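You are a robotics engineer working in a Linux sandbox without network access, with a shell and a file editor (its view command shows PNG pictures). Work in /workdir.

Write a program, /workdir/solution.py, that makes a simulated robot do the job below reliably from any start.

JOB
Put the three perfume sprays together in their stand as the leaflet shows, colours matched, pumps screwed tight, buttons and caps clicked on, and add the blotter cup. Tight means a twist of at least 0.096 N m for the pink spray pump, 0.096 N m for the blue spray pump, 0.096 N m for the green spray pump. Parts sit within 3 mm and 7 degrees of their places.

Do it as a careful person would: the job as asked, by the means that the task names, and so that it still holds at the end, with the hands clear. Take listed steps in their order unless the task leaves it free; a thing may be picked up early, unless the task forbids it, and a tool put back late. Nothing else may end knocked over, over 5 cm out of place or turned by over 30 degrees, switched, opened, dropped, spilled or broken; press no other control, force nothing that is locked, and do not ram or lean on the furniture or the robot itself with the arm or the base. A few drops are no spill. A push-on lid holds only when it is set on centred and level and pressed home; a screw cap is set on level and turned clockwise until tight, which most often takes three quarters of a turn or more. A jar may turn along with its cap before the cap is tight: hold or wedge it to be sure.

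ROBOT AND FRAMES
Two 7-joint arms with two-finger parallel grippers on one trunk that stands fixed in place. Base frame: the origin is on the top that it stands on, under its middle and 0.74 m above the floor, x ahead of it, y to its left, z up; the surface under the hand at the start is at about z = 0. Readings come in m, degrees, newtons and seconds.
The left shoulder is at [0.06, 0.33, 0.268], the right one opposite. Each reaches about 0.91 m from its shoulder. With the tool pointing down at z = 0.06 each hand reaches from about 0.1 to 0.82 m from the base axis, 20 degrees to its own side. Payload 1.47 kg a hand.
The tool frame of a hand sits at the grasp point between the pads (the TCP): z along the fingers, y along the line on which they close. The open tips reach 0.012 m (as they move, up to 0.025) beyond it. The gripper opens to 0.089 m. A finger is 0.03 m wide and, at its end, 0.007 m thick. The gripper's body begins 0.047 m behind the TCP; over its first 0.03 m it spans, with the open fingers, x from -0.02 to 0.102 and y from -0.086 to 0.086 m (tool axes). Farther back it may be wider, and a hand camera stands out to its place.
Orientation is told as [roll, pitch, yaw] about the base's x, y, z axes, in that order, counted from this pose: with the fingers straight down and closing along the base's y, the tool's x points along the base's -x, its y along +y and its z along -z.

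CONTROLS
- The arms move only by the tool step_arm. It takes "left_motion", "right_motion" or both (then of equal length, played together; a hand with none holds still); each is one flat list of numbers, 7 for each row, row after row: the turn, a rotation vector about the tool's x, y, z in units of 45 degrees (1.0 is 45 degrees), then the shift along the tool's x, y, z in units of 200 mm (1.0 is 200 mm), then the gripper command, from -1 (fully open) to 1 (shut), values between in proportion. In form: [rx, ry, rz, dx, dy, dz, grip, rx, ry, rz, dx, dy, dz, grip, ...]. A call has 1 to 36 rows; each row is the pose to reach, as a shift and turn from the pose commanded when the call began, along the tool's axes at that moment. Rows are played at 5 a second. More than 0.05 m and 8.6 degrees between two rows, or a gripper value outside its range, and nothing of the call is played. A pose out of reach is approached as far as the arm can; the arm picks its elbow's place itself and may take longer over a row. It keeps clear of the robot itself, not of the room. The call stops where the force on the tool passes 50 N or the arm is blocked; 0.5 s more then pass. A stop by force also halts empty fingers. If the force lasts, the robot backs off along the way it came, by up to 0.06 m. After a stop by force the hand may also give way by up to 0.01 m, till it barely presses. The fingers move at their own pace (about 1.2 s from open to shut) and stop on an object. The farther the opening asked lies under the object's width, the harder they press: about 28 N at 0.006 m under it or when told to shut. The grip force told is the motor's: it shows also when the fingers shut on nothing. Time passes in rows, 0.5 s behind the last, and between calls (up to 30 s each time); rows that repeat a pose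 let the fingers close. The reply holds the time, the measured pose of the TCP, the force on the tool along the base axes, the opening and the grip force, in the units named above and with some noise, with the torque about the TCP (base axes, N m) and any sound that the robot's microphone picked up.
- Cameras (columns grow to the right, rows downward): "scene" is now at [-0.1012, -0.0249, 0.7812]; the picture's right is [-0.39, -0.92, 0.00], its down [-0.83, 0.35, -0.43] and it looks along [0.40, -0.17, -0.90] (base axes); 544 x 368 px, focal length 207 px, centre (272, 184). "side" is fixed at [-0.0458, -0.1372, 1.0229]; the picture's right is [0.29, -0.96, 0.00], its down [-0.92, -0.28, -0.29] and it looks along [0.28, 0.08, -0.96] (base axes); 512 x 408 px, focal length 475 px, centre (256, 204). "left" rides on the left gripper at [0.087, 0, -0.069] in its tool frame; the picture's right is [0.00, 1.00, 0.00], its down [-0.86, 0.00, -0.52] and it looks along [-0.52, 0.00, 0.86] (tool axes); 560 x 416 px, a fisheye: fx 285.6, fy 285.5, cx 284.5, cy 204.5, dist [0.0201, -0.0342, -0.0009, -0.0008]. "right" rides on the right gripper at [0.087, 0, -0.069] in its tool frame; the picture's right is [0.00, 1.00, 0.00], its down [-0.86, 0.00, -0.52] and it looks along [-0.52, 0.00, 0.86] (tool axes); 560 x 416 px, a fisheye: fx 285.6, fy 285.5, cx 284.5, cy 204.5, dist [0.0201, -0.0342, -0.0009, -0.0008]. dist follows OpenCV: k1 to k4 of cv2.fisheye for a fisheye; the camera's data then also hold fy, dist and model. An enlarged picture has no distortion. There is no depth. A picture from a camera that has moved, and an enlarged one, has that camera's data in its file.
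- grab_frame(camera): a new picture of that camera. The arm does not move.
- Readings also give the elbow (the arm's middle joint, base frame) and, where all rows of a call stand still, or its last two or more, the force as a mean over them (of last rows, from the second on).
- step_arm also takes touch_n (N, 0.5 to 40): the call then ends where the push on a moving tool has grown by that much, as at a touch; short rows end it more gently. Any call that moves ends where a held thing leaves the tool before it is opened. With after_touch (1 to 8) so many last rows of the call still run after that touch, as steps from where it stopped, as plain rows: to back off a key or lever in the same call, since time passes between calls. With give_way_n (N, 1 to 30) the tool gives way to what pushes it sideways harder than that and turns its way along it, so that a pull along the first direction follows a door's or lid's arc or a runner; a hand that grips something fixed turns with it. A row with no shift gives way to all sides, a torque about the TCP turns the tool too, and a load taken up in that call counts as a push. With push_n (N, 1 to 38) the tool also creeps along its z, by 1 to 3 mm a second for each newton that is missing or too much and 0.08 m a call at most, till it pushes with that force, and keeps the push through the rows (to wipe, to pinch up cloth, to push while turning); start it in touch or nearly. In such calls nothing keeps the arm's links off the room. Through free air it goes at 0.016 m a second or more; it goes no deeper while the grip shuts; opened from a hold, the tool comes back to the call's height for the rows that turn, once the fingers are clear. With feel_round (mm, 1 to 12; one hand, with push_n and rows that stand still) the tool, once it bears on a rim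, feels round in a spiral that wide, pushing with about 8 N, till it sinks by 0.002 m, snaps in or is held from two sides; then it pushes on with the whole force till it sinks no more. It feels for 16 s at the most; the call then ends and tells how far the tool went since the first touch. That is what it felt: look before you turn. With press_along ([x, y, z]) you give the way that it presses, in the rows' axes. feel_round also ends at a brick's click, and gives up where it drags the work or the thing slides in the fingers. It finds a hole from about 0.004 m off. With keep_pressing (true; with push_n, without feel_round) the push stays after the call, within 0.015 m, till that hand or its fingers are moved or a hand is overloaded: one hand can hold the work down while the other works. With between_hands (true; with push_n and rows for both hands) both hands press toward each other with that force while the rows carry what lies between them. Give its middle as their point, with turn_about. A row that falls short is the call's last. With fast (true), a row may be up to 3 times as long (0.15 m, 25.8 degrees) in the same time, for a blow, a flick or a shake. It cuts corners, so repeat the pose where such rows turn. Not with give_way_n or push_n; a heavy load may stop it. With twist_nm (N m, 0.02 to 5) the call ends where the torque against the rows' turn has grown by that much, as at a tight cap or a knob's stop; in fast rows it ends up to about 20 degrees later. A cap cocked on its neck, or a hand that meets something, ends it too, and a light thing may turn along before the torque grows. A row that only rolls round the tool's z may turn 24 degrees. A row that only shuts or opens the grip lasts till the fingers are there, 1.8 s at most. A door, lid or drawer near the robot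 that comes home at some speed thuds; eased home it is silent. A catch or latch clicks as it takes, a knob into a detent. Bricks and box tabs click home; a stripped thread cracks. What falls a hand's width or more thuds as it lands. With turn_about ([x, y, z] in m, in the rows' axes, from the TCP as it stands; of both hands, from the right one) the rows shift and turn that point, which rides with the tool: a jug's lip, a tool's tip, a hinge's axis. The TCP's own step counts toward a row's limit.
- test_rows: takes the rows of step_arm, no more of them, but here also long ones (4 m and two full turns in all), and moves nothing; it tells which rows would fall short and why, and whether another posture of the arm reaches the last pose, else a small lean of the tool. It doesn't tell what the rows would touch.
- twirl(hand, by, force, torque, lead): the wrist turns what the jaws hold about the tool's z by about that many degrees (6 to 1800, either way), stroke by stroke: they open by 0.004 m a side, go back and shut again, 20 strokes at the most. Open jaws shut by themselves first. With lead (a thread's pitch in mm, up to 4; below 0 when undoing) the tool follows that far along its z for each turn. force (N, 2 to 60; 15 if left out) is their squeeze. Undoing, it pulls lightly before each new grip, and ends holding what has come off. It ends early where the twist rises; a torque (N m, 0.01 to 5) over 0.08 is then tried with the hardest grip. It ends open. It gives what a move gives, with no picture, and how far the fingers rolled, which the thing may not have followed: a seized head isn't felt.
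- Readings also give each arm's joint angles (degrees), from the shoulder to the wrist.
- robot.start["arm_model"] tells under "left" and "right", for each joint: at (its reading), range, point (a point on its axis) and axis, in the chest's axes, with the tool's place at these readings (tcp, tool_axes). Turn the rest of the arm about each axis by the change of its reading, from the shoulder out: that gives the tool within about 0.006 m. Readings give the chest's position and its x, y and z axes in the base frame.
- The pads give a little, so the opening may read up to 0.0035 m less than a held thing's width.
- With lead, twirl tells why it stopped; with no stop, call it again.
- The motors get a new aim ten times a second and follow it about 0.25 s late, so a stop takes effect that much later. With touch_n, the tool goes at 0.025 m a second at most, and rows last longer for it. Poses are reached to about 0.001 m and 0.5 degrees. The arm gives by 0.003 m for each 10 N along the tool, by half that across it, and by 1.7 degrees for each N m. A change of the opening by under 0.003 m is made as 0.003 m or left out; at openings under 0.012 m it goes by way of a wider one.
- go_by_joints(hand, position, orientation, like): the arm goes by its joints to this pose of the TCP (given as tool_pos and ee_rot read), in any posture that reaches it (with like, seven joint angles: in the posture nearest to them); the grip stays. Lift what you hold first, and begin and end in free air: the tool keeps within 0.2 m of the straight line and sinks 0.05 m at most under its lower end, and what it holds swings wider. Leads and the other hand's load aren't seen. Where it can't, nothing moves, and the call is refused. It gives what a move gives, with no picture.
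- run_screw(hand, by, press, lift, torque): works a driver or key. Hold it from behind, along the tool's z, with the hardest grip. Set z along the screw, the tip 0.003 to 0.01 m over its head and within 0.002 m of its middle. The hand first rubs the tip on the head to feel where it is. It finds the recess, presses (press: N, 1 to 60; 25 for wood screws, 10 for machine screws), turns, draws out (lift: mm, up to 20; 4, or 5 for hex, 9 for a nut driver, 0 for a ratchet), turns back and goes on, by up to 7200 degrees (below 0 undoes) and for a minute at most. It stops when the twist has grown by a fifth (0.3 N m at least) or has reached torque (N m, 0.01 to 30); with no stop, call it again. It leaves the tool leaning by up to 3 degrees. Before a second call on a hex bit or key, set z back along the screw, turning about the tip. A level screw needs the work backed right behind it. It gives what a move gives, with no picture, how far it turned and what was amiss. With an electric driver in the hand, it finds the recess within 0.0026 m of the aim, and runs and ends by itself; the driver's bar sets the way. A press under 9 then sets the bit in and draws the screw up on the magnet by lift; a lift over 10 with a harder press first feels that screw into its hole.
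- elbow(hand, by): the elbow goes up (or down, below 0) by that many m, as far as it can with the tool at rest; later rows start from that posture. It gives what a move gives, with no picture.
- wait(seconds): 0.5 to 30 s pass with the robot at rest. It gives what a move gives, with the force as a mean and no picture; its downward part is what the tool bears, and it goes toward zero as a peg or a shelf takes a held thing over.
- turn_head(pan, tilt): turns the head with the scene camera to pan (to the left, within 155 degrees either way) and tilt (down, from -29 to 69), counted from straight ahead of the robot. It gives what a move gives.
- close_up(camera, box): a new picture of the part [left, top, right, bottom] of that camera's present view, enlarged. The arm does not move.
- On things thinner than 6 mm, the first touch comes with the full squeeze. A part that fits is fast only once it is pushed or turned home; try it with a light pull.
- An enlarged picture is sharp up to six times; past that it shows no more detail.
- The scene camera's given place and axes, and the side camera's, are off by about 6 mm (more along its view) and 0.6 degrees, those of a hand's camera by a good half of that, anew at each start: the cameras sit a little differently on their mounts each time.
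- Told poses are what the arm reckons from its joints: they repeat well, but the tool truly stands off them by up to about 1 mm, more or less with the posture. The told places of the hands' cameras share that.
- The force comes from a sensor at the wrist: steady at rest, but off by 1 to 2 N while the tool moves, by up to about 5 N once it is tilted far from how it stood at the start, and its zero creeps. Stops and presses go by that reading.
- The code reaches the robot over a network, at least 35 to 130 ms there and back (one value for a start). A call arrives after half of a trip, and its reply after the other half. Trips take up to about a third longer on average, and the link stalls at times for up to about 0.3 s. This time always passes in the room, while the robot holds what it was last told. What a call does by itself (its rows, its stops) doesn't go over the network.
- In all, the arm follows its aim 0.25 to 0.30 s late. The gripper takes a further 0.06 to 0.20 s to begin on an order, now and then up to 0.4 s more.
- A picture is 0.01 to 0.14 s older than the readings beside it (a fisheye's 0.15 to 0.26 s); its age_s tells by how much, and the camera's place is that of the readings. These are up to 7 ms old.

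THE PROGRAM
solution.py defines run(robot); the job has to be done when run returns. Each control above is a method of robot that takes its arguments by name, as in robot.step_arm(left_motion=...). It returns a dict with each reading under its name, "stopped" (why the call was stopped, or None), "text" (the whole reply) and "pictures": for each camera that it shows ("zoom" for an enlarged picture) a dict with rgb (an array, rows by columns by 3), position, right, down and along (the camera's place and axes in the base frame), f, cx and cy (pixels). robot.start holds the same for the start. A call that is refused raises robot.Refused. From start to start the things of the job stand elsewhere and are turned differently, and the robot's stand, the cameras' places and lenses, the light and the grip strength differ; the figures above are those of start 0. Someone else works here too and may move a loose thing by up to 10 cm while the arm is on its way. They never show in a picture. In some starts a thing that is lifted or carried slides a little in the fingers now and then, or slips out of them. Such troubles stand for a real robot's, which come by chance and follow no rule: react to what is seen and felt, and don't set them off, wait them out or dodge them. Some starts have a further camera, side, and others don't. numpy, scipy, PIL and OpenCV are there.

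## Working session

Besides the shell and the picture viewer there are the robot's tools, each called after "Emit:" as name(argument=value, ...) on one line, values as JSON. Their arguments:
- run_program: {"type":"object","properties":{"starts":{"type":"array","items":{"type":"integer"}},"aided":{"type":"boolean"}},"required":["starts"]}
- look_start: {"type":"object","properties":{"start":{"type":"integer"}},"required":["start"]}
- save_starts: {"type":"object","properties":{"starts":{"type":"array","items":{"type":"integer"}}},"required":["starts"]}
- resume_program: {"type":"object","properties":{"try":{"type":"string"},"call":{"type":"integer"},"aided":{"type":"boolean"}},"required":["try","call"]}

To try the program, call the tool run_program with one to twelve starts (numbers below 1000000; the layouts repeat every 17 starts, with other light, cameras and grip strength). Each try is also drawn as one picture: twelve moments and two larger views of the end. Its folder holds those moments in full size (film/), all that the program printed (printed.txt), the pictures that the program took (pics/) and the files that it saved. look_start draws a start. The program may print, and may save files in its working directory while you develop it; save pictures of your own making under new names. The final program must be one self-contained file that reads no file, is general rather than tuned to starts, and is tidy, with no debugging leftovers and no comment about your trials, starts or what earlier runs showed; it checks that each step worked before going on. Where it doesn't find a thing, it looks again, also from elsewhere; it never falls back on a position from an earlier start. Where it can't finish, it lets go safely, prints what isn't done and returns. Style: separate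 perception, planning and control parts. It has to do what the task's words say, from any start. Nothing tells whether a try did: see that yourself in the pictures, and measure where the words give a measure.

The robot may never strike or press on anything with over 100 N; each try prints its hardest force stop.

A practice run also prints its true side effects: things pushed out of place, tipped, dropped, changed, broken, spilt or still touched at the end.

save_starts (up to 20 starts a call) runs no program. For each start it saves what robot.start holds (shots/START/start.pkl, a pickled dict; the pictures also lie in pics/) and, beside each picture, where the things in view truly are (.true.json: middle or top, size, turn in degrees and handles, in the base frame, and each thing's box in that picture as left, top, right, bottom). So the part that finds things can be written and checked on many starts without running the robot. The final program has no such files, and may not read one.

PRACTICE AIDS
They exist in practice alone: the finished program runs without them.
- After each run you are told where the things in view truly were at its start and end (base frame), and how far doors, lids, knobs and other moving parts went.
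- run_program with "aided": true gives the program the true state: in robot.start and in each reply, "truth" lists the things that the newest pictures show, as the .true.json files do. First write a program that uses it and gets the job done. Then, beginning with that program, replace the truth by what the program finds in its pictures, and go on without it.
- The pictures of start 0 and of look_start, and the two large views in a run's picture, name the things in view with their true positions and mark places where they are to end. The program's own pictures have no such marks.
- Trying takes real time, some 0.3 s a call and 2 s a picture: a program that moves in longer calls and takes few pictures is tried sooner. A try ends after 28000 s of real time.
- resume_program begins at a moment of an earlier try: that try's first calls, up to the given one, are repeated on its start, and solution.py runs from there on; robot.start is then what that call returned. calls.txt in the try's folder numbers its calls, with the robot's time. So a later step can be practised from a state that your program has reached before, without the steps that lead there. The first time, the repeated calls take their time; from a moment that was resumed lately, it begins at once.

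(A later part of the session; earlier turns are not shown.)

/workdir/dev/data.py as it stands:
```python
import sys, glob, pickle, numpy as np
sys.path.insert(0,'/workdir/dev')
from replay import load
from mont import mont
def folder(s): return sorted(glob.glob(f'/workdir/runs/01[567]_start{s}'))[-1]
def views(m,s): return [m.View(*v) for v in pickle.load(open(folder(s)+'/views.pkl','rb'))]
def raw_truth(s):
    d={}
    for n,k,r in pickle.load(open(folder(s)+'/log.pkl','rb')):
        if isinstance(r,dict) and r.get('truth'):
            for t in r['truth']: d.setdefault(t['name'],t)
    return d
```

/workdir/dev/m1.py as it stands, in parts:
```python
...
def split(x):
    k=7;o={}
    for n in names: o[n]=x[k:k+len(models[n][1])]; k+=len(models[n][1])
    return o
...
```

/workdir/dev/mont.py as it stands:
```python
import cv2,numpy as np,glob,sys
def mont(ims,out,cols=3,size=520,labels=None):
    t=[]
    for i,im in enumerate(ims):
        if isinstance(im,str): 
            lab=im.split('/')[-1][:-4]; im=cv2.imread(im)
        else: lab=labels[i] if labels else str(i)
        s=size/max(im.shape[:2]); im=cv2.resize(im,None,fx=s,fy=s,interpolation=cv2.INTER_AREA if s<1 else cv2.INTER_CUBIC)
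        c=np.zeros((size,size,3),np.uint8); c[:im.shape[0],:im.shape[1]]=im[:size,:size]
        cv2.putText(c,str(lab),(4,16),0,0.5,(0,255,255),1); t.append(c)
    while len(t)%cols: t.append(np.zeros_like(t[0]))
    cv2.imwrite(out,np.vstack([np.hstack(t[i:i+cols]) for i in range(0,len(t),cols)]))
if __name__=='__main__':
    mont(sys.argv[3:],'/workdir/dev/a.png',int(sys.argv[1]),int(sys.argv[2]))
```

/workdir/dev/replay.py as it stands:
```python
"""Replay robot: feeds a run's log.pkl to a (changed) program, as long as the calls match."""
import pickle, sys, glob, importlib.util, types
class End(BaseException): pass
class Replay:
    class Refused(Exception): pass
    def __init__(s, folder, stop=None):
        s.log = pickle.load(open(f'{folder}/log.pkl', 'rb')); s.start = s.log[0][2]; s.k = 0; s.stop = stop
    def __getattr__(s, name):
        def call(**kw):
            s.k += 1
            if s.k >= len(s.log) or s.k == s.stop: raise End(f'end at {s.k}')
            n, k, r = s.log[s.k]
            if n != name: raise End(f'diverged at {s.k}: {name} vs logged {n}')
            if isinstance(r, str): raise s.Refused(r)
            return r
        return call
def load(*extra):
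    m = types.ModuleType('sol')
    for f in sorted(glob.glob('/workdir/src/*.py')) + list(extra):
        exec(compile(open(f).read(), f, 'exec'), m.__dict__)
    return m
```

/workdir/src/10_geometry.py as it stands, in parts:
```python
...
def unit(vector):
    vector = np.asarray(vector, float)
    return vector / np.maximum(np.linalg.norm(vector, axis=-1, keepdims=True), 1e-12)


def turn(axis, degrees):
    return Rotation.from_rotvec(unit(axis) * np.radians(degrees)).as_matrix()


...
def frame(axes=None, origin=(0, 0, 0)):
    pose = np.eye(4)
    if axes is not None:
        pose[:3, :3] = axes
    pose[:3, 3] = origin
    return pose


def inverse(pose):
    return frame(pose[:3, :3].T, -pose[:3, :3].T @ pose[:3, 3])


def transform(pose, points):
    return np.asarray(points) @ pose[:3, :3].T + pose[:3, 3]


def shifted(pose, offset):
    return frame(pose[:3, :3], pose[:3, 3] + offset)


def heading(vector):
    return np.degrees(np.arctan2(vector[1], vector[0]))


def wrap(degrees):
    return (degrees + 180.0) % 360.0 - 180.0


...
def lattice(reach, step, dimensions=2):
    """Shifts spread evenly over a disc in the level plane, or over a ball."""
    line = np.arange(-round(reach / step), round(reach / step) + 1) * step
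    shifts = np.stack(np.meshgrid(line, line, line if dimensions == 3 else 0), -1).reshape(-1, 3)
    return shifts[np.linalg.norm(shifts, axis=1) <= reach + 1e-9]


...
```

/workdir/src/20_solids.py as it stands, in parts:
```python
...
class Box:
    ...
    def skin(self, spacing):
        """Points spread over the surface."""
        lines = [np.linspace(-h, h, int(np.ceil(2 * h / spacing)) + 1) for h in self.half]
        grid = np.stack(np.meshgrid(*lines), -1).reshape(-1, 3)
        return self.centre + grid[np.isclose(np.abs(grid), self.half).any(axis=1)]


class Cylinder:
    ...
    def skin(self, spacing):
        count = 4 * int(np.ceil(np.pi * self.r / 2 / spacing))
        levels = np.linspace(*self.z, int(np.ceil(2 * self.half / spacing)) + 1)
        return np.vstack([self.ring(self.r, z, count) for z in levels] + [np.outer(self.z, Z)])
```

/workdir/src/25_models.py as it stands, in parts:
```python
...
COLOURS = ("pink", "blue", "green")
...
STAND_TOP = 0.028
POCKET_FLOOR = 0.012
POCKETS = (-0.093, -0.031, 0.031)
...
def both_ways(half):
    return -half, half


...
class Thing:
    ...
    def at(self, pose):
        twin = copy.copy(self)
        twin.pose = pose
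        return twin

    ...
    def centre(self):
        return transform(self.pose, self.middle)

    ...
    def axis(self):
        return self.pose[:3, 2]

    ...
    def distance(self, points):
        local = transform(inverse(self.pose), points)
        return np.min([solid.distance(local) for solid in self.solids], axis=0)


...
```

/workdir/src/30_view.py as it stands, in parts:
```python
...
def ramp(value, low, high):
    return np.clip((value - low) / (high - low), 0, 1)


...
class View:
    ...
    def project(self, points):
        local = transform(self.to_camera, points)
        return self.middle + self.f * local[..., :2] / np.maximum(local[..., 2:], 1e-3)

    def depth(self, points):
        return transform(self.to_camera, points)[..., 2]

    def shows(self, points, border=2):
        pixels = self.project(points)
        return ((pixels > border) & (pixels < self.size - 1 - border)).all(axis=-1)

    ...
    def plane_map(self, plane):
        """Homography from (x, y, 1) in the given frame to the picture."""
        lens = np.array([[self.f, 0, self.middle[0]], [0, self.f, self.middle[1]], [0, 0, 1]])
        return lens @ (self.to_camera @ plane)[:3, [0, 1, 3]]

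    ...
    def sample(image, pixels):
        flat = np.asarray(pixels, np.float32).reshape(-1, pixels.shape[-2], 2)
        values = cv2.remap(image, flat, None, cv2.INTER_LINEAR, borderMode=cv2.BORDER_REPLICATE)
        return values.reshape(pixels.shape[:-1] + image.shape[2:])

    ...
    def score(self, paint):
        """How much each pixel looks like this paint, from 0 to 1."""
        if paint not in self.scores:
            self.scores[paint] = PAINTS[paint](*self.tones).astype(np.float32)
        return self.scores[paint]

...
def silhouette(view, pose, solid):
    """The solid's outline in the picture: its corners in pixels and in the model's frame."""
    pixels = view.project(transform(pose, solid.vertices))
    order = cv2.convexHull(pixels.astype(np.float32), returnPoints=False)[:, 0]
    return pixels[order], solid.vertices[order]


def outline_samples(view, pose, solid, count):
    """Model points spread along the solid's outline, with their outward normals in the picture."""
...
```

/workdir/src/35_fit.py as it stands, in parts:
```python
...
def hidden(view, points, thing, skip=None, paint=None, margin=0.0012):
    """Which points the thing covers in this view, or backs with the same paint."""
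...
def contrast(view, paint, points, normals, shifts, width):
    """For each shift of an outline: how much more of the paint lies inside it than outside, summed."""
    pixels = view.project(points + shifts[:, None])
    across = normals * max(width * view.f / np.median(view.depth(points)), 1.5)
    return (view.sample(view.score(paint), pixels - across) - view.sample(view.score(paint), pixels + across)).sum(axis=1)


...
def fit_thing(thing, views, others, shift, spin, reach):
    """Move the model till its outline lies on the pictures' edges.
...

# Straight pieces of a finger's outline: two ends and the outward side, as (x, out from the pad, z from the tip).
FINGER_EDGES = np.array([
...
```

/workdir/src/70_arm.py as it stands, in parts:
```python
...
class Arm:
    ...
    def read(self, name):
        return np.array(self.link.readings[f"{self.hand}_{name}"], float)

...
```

View /workdir/dev/a.png

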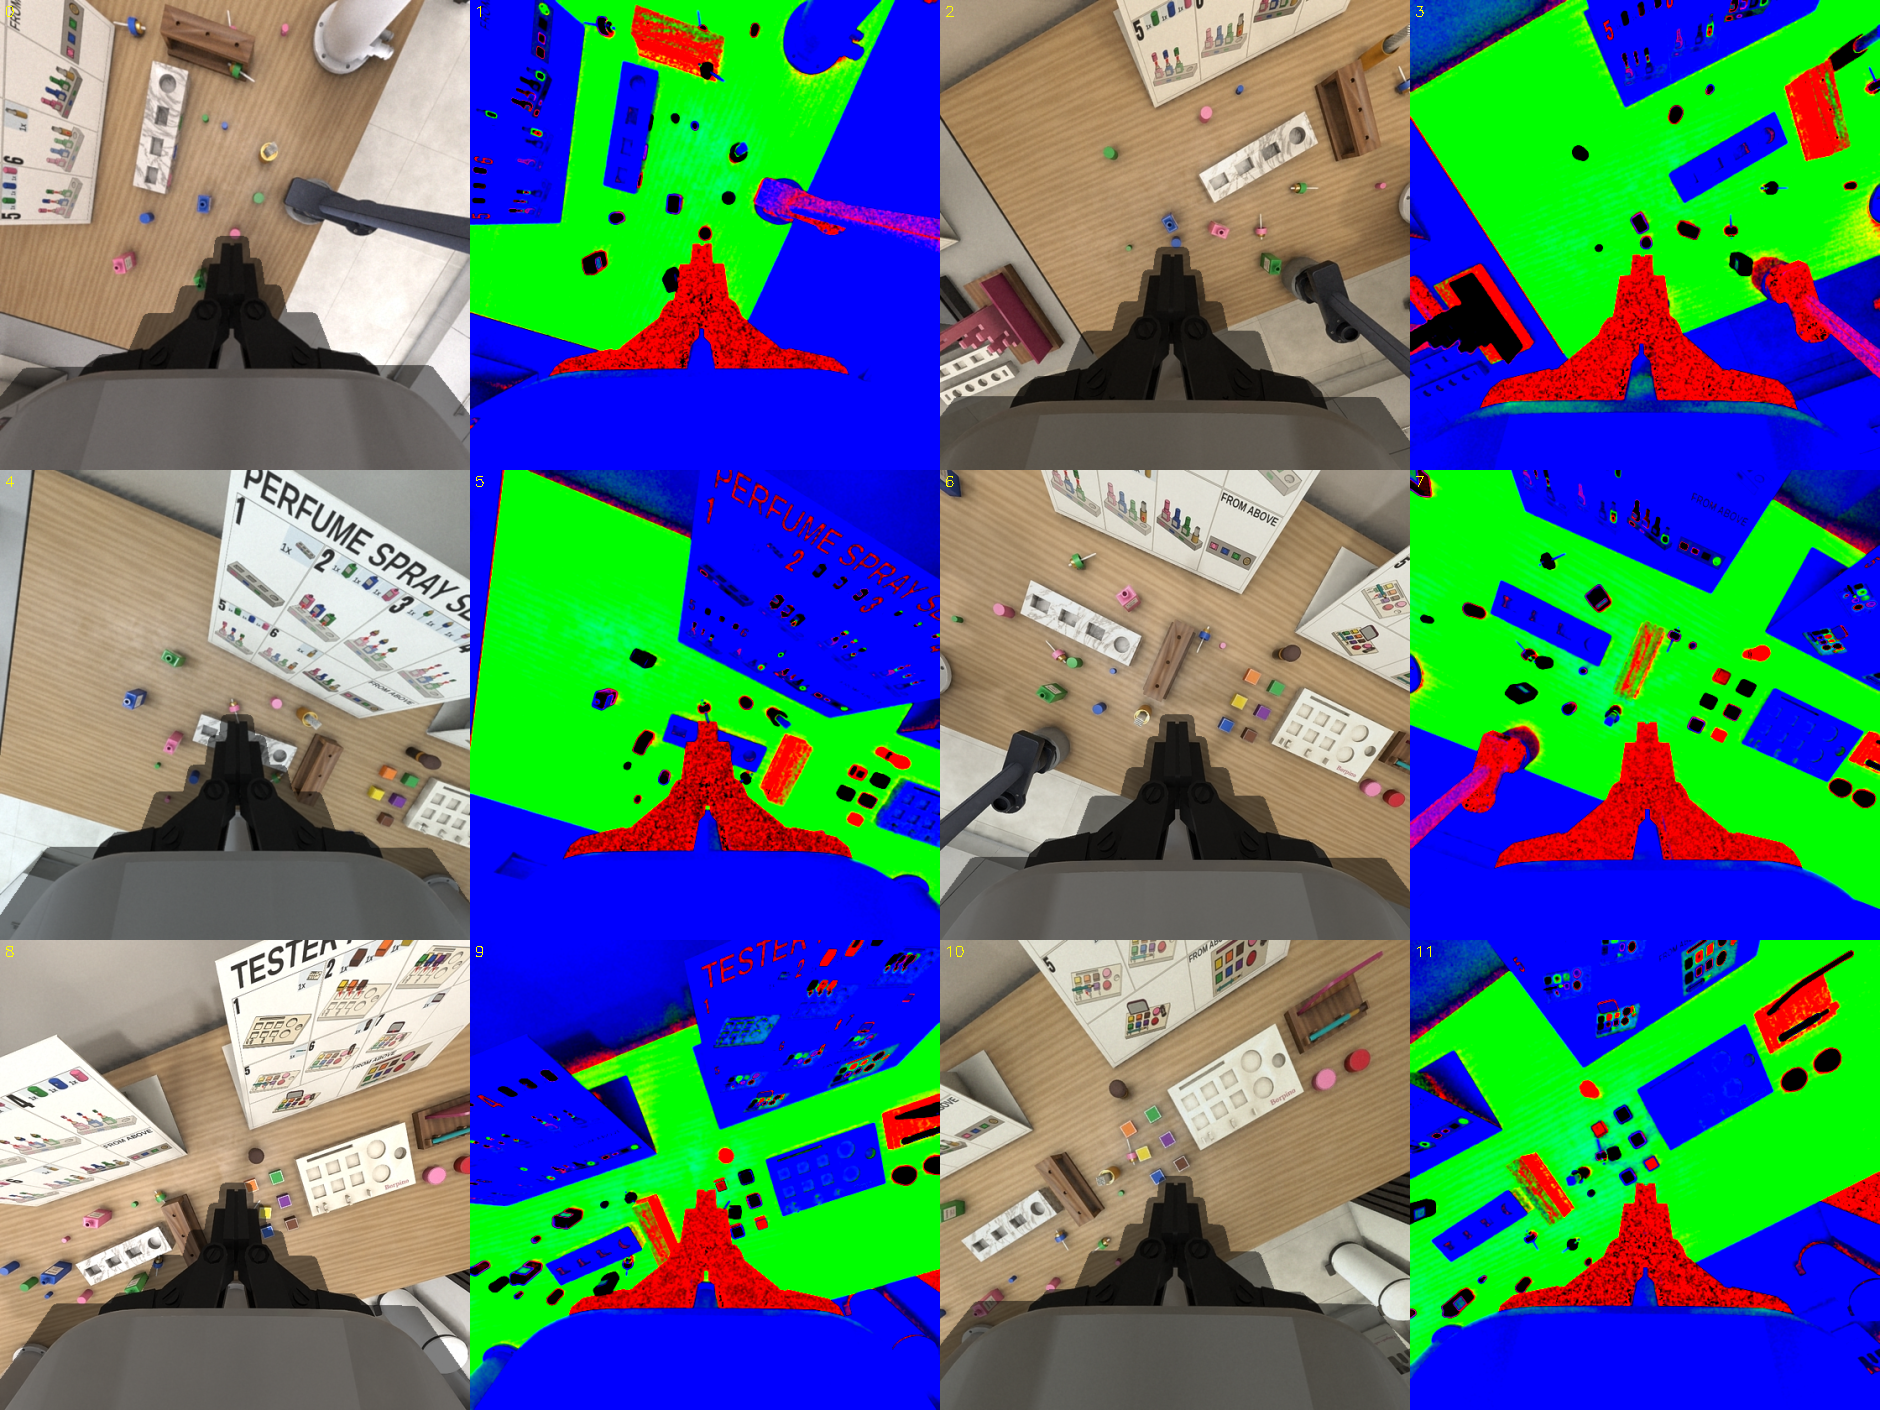

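```bash
cd /workdir && cat > src/40_find.py <<'E'


# ----------------------------------------------------------------------------
# Perception: finding things in several views
# ----------------------------------------------------------------------------

class Chart:
    """A level grid over part of the table; rows run along y, columns along x."""

    def __init__(self, low, high, cell):
        self.low, self.cell = np.array(low[:2]), cell
        self.size = tuple(int(n) for n in np.ceil((np.array(high[:2]) - self.low) / cell))

    def point(self, row, column):
        return np.append(self.low + self.cell * np.array([column, row]), 0)

    def warp(self, view, image, z, method=cv2.INTER_LINEAR):
        """The image as it falls on the level plane at height z; 0 outside the picture."""
        mapping = view.plane_map(frame(origin=(*self.low, z))) * (self.cell, self.cell, 1)
        return cv2.warpPerspective(image, mapping, self.size, flags=method | cv2.WARP_INVERSE_MAP)

    def votes(self, views, paint, z):
        """The share of the views that see the paint at each place."""
        seen = sum(self.warp(view, view.unblocked, z) for view in views)
        return sum(self.warp(view, view.score(paint) * view.unblocked, z) for view in views) / (seen + 0.3)


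def best_views(views, points, others, count):
    """The views that show the points most fully and closely."""
    merits = []
    for view in views:
        shown = view.shows(points)
        for other in others + view.blockers:
            if shown.any():
                shown[shown] = ~hidden(view, points[shown], other)
        merits.append(shown.mean() ** 3 * np.sqrt(view.f / np.linalg.norm(view.eye - points.mean(axis=0))))
    return [views[k] for k in np.argsort(merits)[::-1][:count] if merits[k] > 0.1 * max(merits)]


def find_slab(kind, views, others, area):
    """The stand or the pump holder, by its long level top."""
    model = Thing(kind)
    top = model.solids[0]
    chart = Chart(*area, 0.004)
    votes = chart.votes(views, top.paint, top.centre[2] + top.half[2])
    line = np.arange(-37, 38) * chart.cell
    plane = np.stack(np.meshgrid(line, line, 0), -1)[:, :, 0] + top.centre
    guesses = []
    for yaw in range(0, 180, 3):
        outside = Box(*(both_ways(half) for half in top.half[:2]), (-1, 1)).distance(plane @ turn(Z, yaw))
        inner, outer = outside < -0.002, (outside > 0.004) & (outside < 0.02)
        match = cv2.filter2D(votes, -1, inner / inner.sum() - outer / outer.sum(), borderType=cv2.BORDER_CONSTANT)
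        guesses.append((match.max(), yaw, chart.point(*np.unravel_index(match.argmax(), match.shape))))
    merit, yaw, place = max(guesses, key=lambda guess: guess[0])
    if merit < 0.4:
        return None
    model = model.at(frame(turn(Z, yaw), place))
    views = best_views(views, transform(model.pose, top.skin(0.03)), others, 8)
    fit = fit_thing(model, views, others, (0.01, 0.01, 0), (0, 0, 4), 0.008)
    return model.at(fit.pose) if fit.agreement > 0.4 else None


def read_strips(stand, views, others):
    """The stand turned so that its coloured strips face its -y, and each colour's pocket; or None."""
    patch = np.array([(x, -0.0365, z) for x in np.linspace(-0.011, 0.011, 5) for z in (0.013, 0.0145, 0.016)])
    readings = []
    for pose in (stand.pose, stand.pose @ frame(turn(Z, 180))):
        scores, weights = np.zeros((3, 3)), np.full((3, 1), 1.0)
        for view, (k, pocket) in itertools.product(views, enumerate(POCKETS)):
            points = transform(pose, patch + pocket * X)
            height = 0.011 * view.f * -unit(view.eye - points[7]) @ pose[:3, 1] / np.linalg.norm(view.eye - points[7])
            shown = view.shows(points) & (height > 2)
            for other in others + view.blockers:
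                if shown.any():
                    shown &= ~hidden(view, points, other)
            weight = min(height, 8) * shown / len(points)
            scores[k] += [weight @ view.sample(view.score(colour), view.project(points)) for colour in COLOURS]
            weights[k] += weight.sum()
        for order in itertools.permutations(range(3)):
            readings.append(((scores / weights)[order, range(3)].sum(), pose, order))
    readings.sort(key=lambda reading: -reading[0])
    merit, pose, order = readings[0]
    if merit < 1.2 or merit - readings[1][0] < 0.4:
        return None
    return stand.at(pose), {colour: POCKETS[k] for colour, k in zip(COLOURS, order)}


def resting_axes(kind):
    """The ways in which a part may rest on something level: one list of turns for each."""
    yaws = [turn(Z, yaw) for yaw in range(0, 360, 20)]
    lying = [yaw @ turn(Y, 90) for yaw in yaws]
    if kind == "bottle":
        return [yaws[:9], lying, [axes @ turn(Z, 90) for axes in lying]]
    if kind == "pump":
        return [lying]
    return [yaws[:1], lying if kind == "cup" else lying[:9]]


def match_part(model, turns, place, level, views):
    """The turn and the shift near the place at which the model's outline suits the views best."""
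    shifts, guesses = lattice(0.018 if model.radius > 0.025 else 0.009, 0.003), []
    for axes in turns:
        pose = frame(axes, place - axes @ model.solids[0].centre)
        pose = shifted(pose, (level - model.at(pose).bottom) * Z)
        merits, count = 0, 0
        for view, solid in itertools.product(views, model.solids[:2 if model.kind == "pump" else 1]):
            points, normals = outline_samples(view, pose, solid, 24)
            merits = merits + contrast(view, solid.paint, transform(pose, points), normals, shifts, 0.003)
            count += len(points)
        guesses.append((merits.max() / count, shifted(pose, shifts[merits.argmax()])))
    return max(guesses, key=lambda guess: guess[0])


def levels_near(place, others):
    """Heights on which something at this place could rest."""
    levels = {0.0}
    for other in others:
        for solid in other.solids if other.kind in ("stand", "holder") else []:
            top = solid.centre[2] + solid.half[2]
            if solid.distance(transform(inverse(other.pose), place + top * Z)) < 0.015:
                levels |= {POCKET_FLOOR, STAND_TOP} if other.kind == "stand" else {0.008, 0.05}
    return levels


def spots_of(paint, views, area):
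    """Places where most views agree on the paint at some height."""
    chart = Chart(*area, 0.002)
    votes = np.max([chart.votes(views, paint, z) for z in np.arange(0.006, 0.066, 0.006)], axis=0)
    votes = cv2.GaussianBlur(votes, (0, 0), 1.2)
    peaks = (votes > 0.5) & (votes > 0.9 * ndimage.maximum_filter(votes, 9))
    labels, count = ndimage.label(peaks)
    return [chart.point(*centre) for centre in ndimage.center_of_mass(peaks, labels, range(1, count + 1))]


def find_parts(wanted, views, others, area):
    """Those of the wanted parts that the views show in the area, each at its place."""
    found = []
    for paint in dict.fromkeys(part.solids[0].paint for part in wanted):
        models = [part for part in wanted if part.solids[0].paint == paint]
        sightings = []
        for place in spots_of(paint, views, area):
            near = best_views(views, place + lattice(0.012, 0.012, 3) + 0.02 * Z, others, 5)
            guesses = [(*match_part(model, turns, place, level, near[:3]), model)
                       for model in models for turns in resting_axes(model.kind)
                       for level in levels_near(place, others) if near]
            for merit, pose, model in sorted(guesses, key=lambda guess: -guess[0])[:3]:
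                if merit > 0.25:
                    fit = fit_part(model.at(pose), near, others, 0.004, 12)
                    sightings.append((fit.agreement * ramp(fit.samples, 0, 40), model.at(fit.pose)))
        for agreement, part in sorted(sightings, key=lambda sighting: -sighting[0]):
            if agreement > 0.5 and not any(
                    other.name == part.name or other.distance(transform(part.pose, part.solids[0].centre)) < 0.004
                    for other in found + others):
                found.append(part)
    return found
E
python3 - <<'E'
p='/workdir/src/35_fit.py'; s=open(p).read()
s=s.replace('''# Straight pieces''','''def fit_part(part, views, others, shift, spin):
    """Fit a part that rests on something level: it may have slid and turned, but hardly tilted."""
    return fit_thing(part, views, others, (shift, shift, 0.0002), (0.1, 0.1, spin), 1.2 * shift)


# Straight pieces''')
open(p,'w').write(s)
E
cat >> dev/data.py <<'E'
NAMES={'marble perfume stand':'stand','pump holder':'holder','blotter cup':'cup'}
def short(n): return NAMES.get(n, n.replace(' spray','').replace(' perfume',''))
def truth(s): return {short(n):t for n,t in raw_truth(s).items()}
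E
cat > dev/t3.py <<'E'
import sys,time; sys.path.insert(0,'/workdir/dev')
from data import *
m=load(); AREA=((-0.08,-0.75),(0.72,0.85))
for s in map(int,sys.argv[1:]):
    V=views(m,s); T=truth(s); t0=time.time()
    st=m.find_slab('stand',V,[],AREA); ho=m.find_slab('holder',V,[st] if st else [],AREA); t1=time.time()
    fixed=[x for x in (st,ho) if x]
    parts=m.find_parts([m.Thing(k,c) for k in ('bottle','pump','button','cap') for c in m.COLOURS]+[m.Thing('cup')],V,fixed,AREA)
    r=m.read_strips(st,V,parts) if st else None
    if r: fixed[0]=r[0]
    out=[]
    for p in fixed+parts:
        t=T[p.name]; e=(p.centre-t['centre'])*1000
        if np.abs(e).max()>1.6 or (p.kind!='pump' and p.axis[2]<.9): out.append(f"{p.name} {e.round(1)} az{p.axis[2]:.1f}")
    print(s,'n',len(fixed+parts),'yaw err',m.wrap(m.heading(fixed[0].pose[:,0])-T['stand']['yaw']).round(1),r and list(r[1].values()),f't {t1-t0:.1f} {time.time()-t1:.1f}','; '.join(out), 'MISSING',[n for n in T if n.split()[-1] in('bottle','pump','button','cap','cup','holder','stand') and n.split()[0] in m.COLOURS+('cup','holder','stand') and n not in [p.name for p in fixed+parts]],flush=True)
    pickle.dump([(p.kind,p.colour,p.pose) for p in fixed+parts],open(f'/workdir/dev/found{s}.pkl','wb'))
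E
export OMP_NUM_THREADS=1; (python3 dev/t3.py 17 18 19 20 21 22 23 24 25 > /tmp/a.txt 2>&1 &  python3 dev/t3.py 26 27 28 29 30 31 32 33 3 > /tmp/b.txt 2>&1; wait); cat /tmp/a.txt /tmp/b.txt
```

```text
17 n 14 yaw err -179.8 None t 1.0 6.0  MISSING ['holder']
18 n 13 yaw err 180.0 None t 0.9 5.7  MISSING ['blue bottle']
19 n 13 yaw err 180.0 None t 1.0 6.1 pink cap [-1.8 -0.9 -0.5] az1.0; blue cap [-2.1 -0.4 -0.5] az1.0; green bottle [-1.7 -1.4 -0.6] az1.0 MISSING ['cup', 'pink pump']
20 n 14 yaw err 179.6 None t 0.8 6.6 blue button [-0.1 -0.2 -0.5] az0.0 MISSING ['holder']
21 n 13 yaw err 0.1 None t 0.8 6.0 pink button [-1.1  0.5 -0.5] az0.0 MISSING ['cup', 'holder']
22 n 15 yaw err -179.8 None t 1.0 6.3  MISSING []
23 n 13 yaw err -180.0 None t 0.9 6.4  MISSING ['pink pump', 'holder']
24 n 12 yaw err 179.9 None t 1.0 5.7 pink pump [-0.9  2.1  0.1] az-0.0; pink cap [ 130.1 -503.2   -2. ] az-0.0; blue button [-2.1  0.7 -0.5] az1.0; green pump [-1.8  0.   0.1] az-0.0; green button [-2.   0.1 -0.5] az1.0; green bottle [-2.1  0.3 -0.6] az1.0 MISSING ['cup', 'pink button', 'holder']
25 n 12 yaw err 179.9 None t 0.8 5.9 blue pump [-11.1  12.7   0.1] az0.0; green button [ 0.9 -0.4 -0.5] az-0.0 MISSING ['cup', 'pink button', 'holder']
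26 n 14 yaw err 179.9 None t 0.8 6.0 pink pump [-1.8 -1.3  0.1] az-0.0 MISSING ['holder']
27 n 14 yaw err 0.2 [-0.093, -0.031, 0.031] t 0.9 6.1  MISSING ['holder']
28 n 11 yaw err -179.5 None t 0.9 6.2  MISSING ['blue bottle', 'cup', 'blue pump', 'holder']
29 n 12 yaw err 179.7 None t 1.0 6.9  MISSING ['blue bottle', 'cup', 'pink pump']
30 n 12 yaw err 179.9 None t 0.8 6.4 blue button [-0.2  2.1 -0.5] az1.0; green button [ 0.2  2.  -0.5] az1.0; green bottle [-0.7  3.6 -0.6] az1.0; cup [-0.8  1.9 -0.6] az1.0 MISSING ['blue bottle', 'pink pump', 'holder']
31 n 12 yaw err 180.0 None t 1.0 5.8 pink cap [-0.9 -2.2 -0.6] az1.0; pink button [-39.3 -45.7  -0.5] az-0.0 MISSING ['cup', 'pink pump', 'holder']
32 n 14 yaw err -0.3 [-0.093, -0.031, 0.031] t 1.0 6.4 holder [-1.6  0.2 -0. ] az1.0; green button [-0.8 -1.1 -0.5] az0.0 MISSING ['blue pump']
33 n 13 yaw err -180.0 None t 0.9 6.8 stand [-1.7  0.9  0. ] az1.0; pink button [-0.9  2.1 -0.5] az1.0; blue cap [-1.   1.7 -0.4] az1.0; blue button [-1.5  1.9 -0.5] az1.0; green button [-1.9  2.2 -0.5] az1.0; green pump [-0.8  1.7  0.1] az-0.0; green bottle [-1.8  0.2 -0.5] az1.0; cup [-1.1  1.9 -0.6] az1.0 MISSING ['blue bottle']
3 n 10 yaw err 178.8 None t 0.8 5.8 stand [ 4.2 -0.9 -0. ] az1.0; pink bottle [ 2.9 -2.7 -0.5] az1.0; blue button [ 161.5 -168.1   -0.5] az0.0; green button [ 7.4 -4.3 -0.5] az1.0 MISSING ['pink pump', 'pink cap', 'blue pump', 'green pump', 'holder']
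```

```bash
cd /workdir && cat >> dev/data.py <<'E'
import cv2
def crop(m,v,things,centre,radius,paint=None,size=300):
    c=v.project(centre); h=max(8,radius*v.f/v.depth(centre)); k=size/(2*h)
    M=np.array([[k,0,size/2-k*c[0]],[0,k,size/2-k*c[1]]])
    im=cv2.warpAffine(v.rgb[...,::-1].copy() if paint is None else (np.dstack([v.score(paint)]*3)*255).astype(np.uint8),M,(size,size),flags=cv2.INTER_CUBIC)
    for t in things:
        for s in t.solids:
            p,_=m.silhouette(v,t.pose,s); p=(p*k+M[:,2])
            cv2.polylines(im,[(p*8).astype(np.int32)],True,(0,0,255) if paint else (0,255,255),1,cv2.LINE_AA,3)
    return im
E
cat > dev/t4.py <<'E'
import sys,time; sys.path.insert(0,'/workdir/dev')
from data import *
m=load(); ims=[]; labs=[]
for a in sys.argv[1:]:
    s,n=a.split(':'); s=int(s); n=n.replace('_',' '); V=views(m,s); T=truth(s); t=T[n]; c=np.array(t['centre'])
    kind=n.split()[-1]; col=n.split()[0] if ' ' in n else None; model=m.Thing(kind,col); paint=model.solids[0].paint
    place=c*(1,1,0)
    sp=m.spots_of(paint,V,(c-0.05,c+0.05)); print(a,'spots',[((p-c)[:2]*1000).round() for p in sp])
    near=m.best_views(V,place+m.lattice(.012,.012,3)+.02*m.Z,[],5)
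    if sp: place=min(sp,key=lambda p:np.linalg.norm(p-c))
    best=None
    for turns in m.resting_axes(kind):
        merit,pose=m.match_part(model,turns,place,round(t['foot_top_z'][0],3),near[:3]); f=m.fit_part(model.at(pose),near,[],.004,12)
        print('   ',round(merit,2),round(f.agreement,2),f.samples,((model.at(f.pose).centre-c)*1000).round(1))
        if best is None or merit>best[0]: best=merit,model.at(f.pose)
    for v in near[:4]: ims+=[crop(m,v,[],c,.04),crop(m,v,[best[1]],c,.04,paint)]; labs+=[a,'']
mont(ims,'/workdir/dev/a.png',8,230,labs)
E
python3 dev/t4.py 18:blue_bottle 28:blue_bottle 19:cup 24:cup 19:pink_pump 23:pink_pump 28:blue_pump 24:pink_button
```

```text
18:blue_bottle spots [array([0., 1.])]
    0.39 0.47 144 [-0.7  0.7 -0.6]
    0.24 0.23 170 [ -1.7  -5.6 -13.1]
    0.26 0.2 187 [ -0.5   4.1 -19.1]
28:blue_bottle spots [array([-1.,  1.])]
    0.41 0.41 135 [-1.5  0.4 -0.6]
    0.38 0.17 155 [ -3.3   0.5 -13.1]
    0.27 0.17 174 [ 12.5  11.  -19.1]
19:cup spots [array([-3.,  1.])]
    0.16 0.78 82 [-1.7  0.9 -0.5]
    0.14 0.09 149 [ -1.2  -0.7 -25.2]
24:cup spots [array([-1., -7.]), array([2., 9.])]
    0.21 0.8 66 [-1.2  1.6 -0.5]
    0.16 0.07 97 [  2.7   2.4 -25.2]
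19:pink_pump spots [array([-1., -8.])]
    0.52 0.39 140 [ -2.4 -18.7   0.1]
23:pink_pump spots [array([-5.,  7.])]
    0.5 0.65 156 [-0.1  0.6  0.1]
28:blue_pump spots [array([ 3., -7.])]
    0.33 0.83 78 [-0.5  0.4  0.1]
24:pink_button spots [array([ -7., -48.]), array([-0., -1.])]
    0.39 0.5 46 [-1.8  0.2 -0.5]
    0.36 0.39 49 [ 0.1 -0.6 -0.5]
```

View /workdir/dev/a.png

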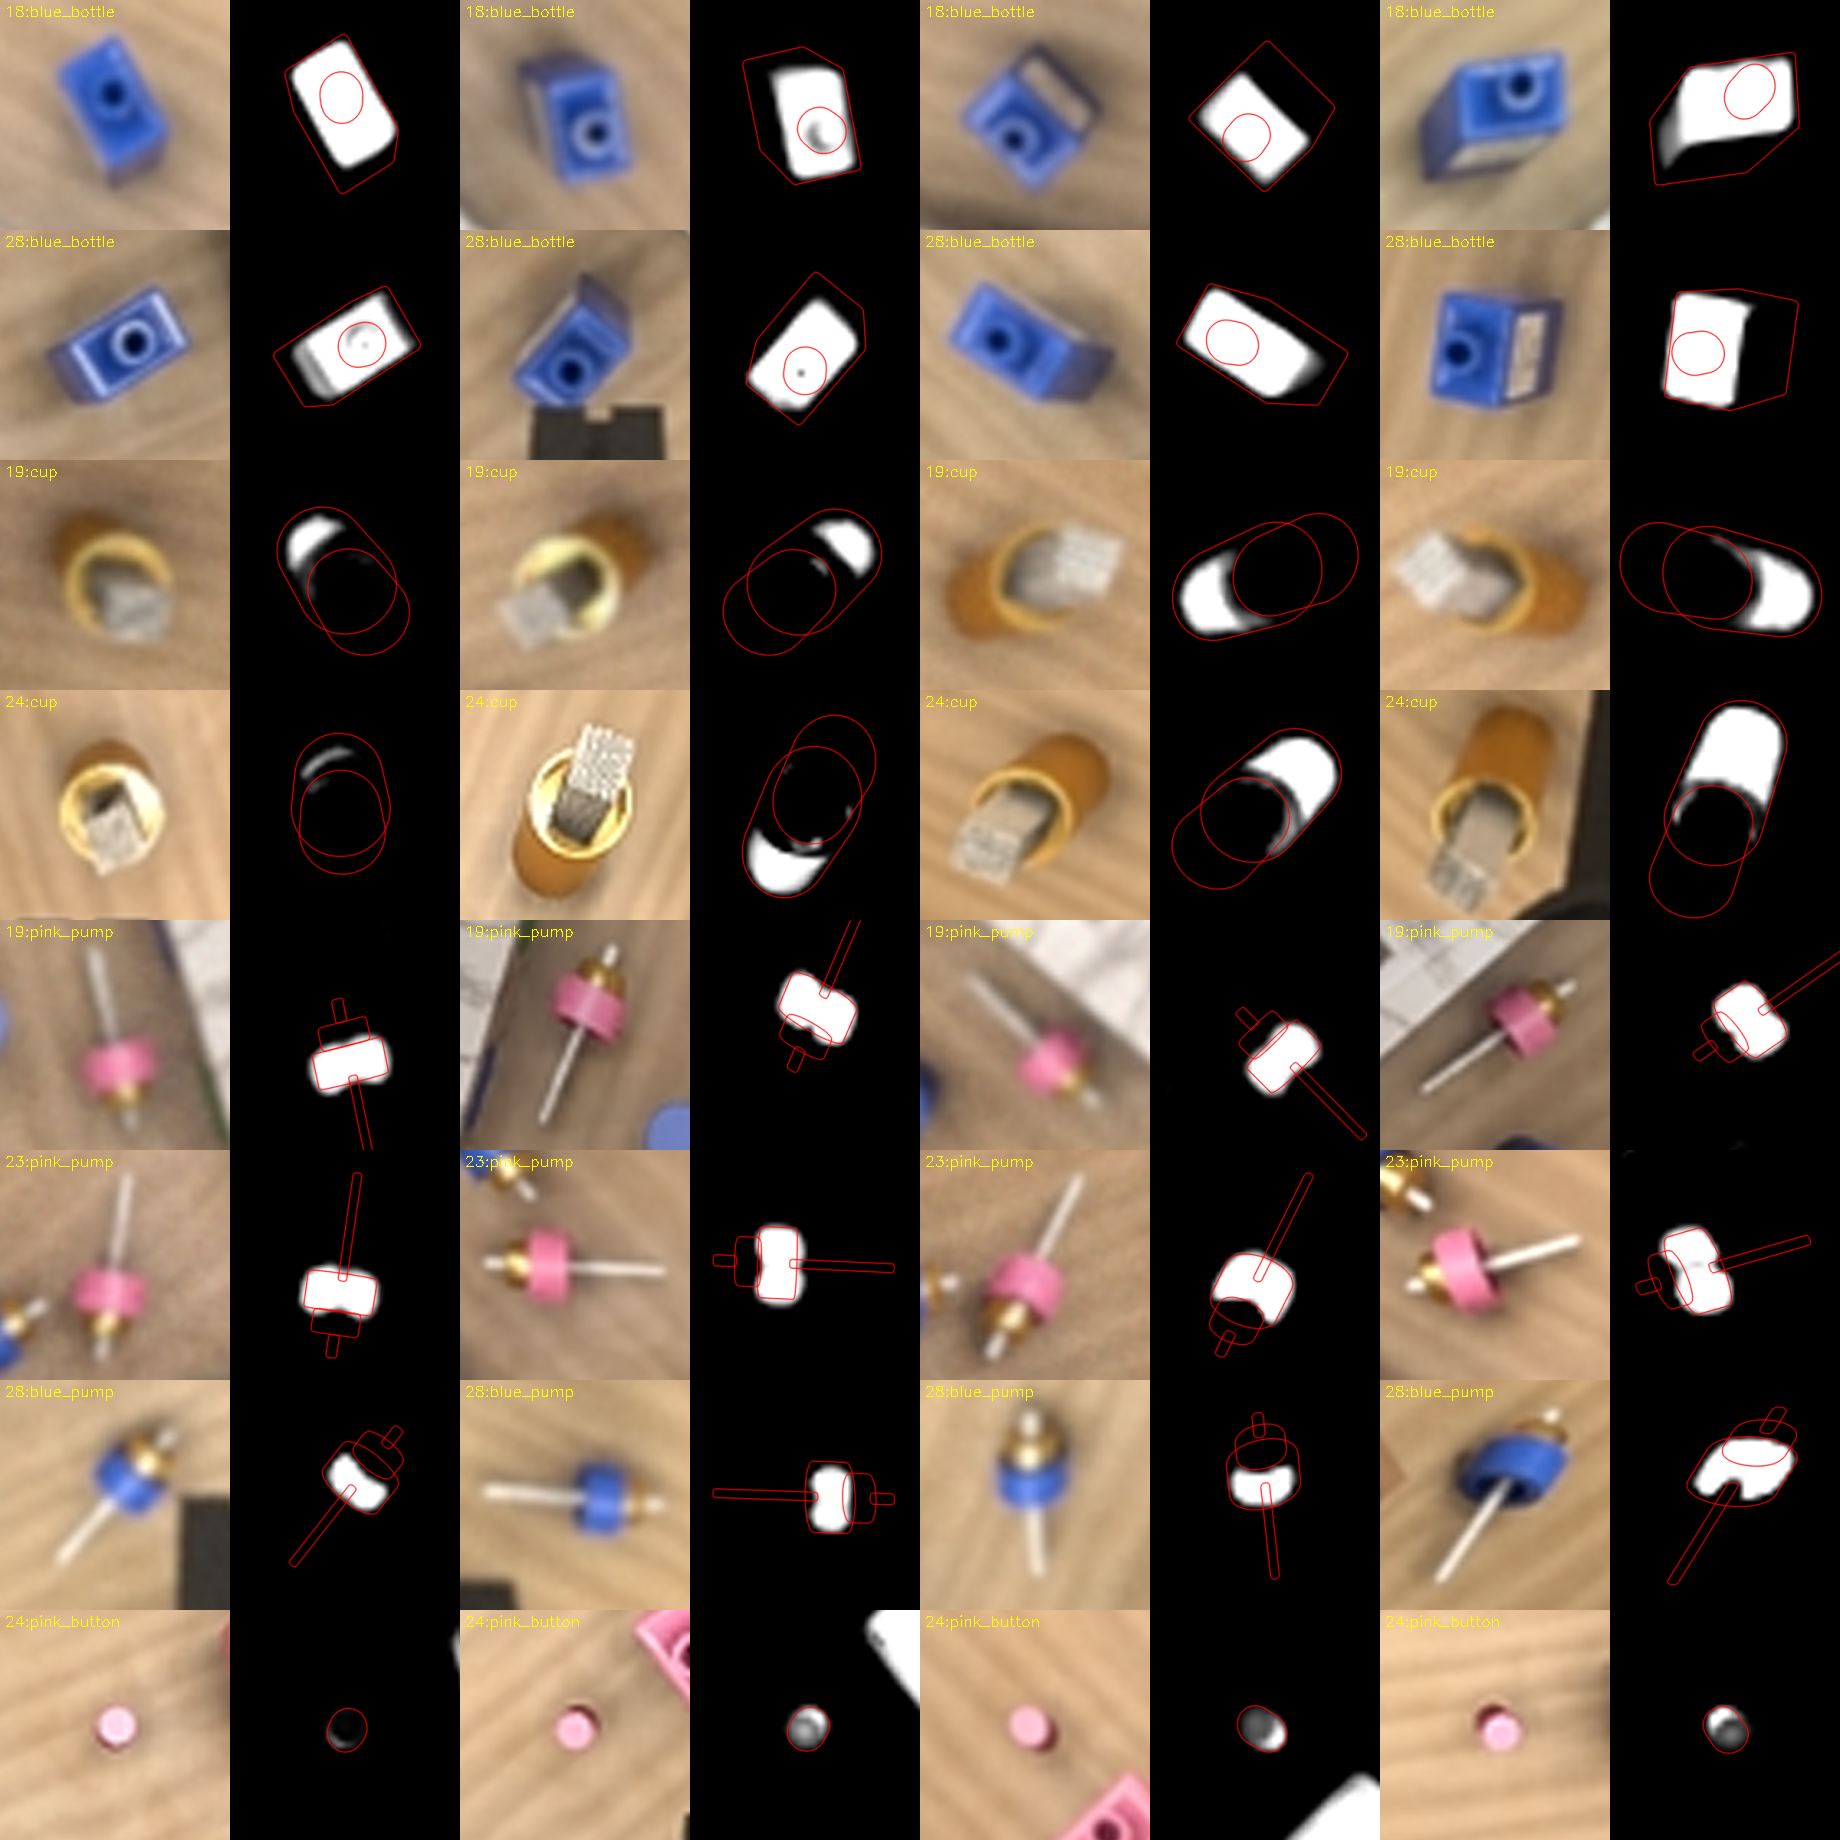

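```bash
cd /workdir && cat > dev/t5.py <<'E'
import sys,time; sys.path.insert(0,'/workdir/dev')
from data import *
m=load(); AREA=((-0.08,-0.75),(0.72,0.85)); ims=[]
for s in (25,28):
    for v in views(m,s)[::2]:
        log=np.log(v.smooth+4); r,b,l=v.tones
        print(s,round(float(np.mean(log[...,0]-log[...,1]-r)),3),round(float(np.mean(log[...,2]-log[...,1]-b)),3),round(float(np.exp(np.mean(log.mean(2)-l)))),end=' | ')
    print()
ft=m.fit_thing
def f(model,views,*a):
    r=ft(model,views,*a); print('  fit',round(r.agreement,2),(model.centre*1000).round(),(model.at(r.pose).centre*1000).round()); 
    for v in views[:3]: ims.extend([crop(m,v,[],model.centre,.11),crop(m,v,[model.at(r.pose)],model.centre,.11,'walnut')])
    return r
m.fit_thing=f
for s in (17,20,24,25,30):
    print(s,truth(s).get('holder',{}).get('centre')); m.find_slab('holder',views(m,s),[],AREA)
mont(ims,'/workdir/dev/a.png',6,260)
E
python3 dev/t5.py
```

```text
25 0.129 -0.238 134 | 25 0.127 -0.23 148 | 25 0.129 -0.229 152 | 25 0.143 -0.237 124 | 25 0.135 -0.221 144 | 25 0.141 -0.238 133 | 25 0.139 -0.241 137 | 
28 0.188 -0.296 148 | 28 0.188 -0.294 140 | 28 0.186 -0.289 132 | 28 0.192 -0.309 134 | 28 0.172 -0.276 159 | 28 0.177 -0.289 167 | 28 0.18 -0.289 170 | 
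17 [0.328, -0.25, 0.025]
  fit 0.14 [ 0.  2. 25.] [-4.  7. 25.]
20 [0.32, -0.19, 0.025]
24 [0.32, -0.29, 0.025]
  fit 0.12 [ 0. 10. 25.] [-9.  8. 25.]
25 [0.32, 0.21, 0.025]
  fit 0.16 [ -60. -342.   25.] [ -59. -342.   25.]
30 [0.32, -0.29, 0.025]
```

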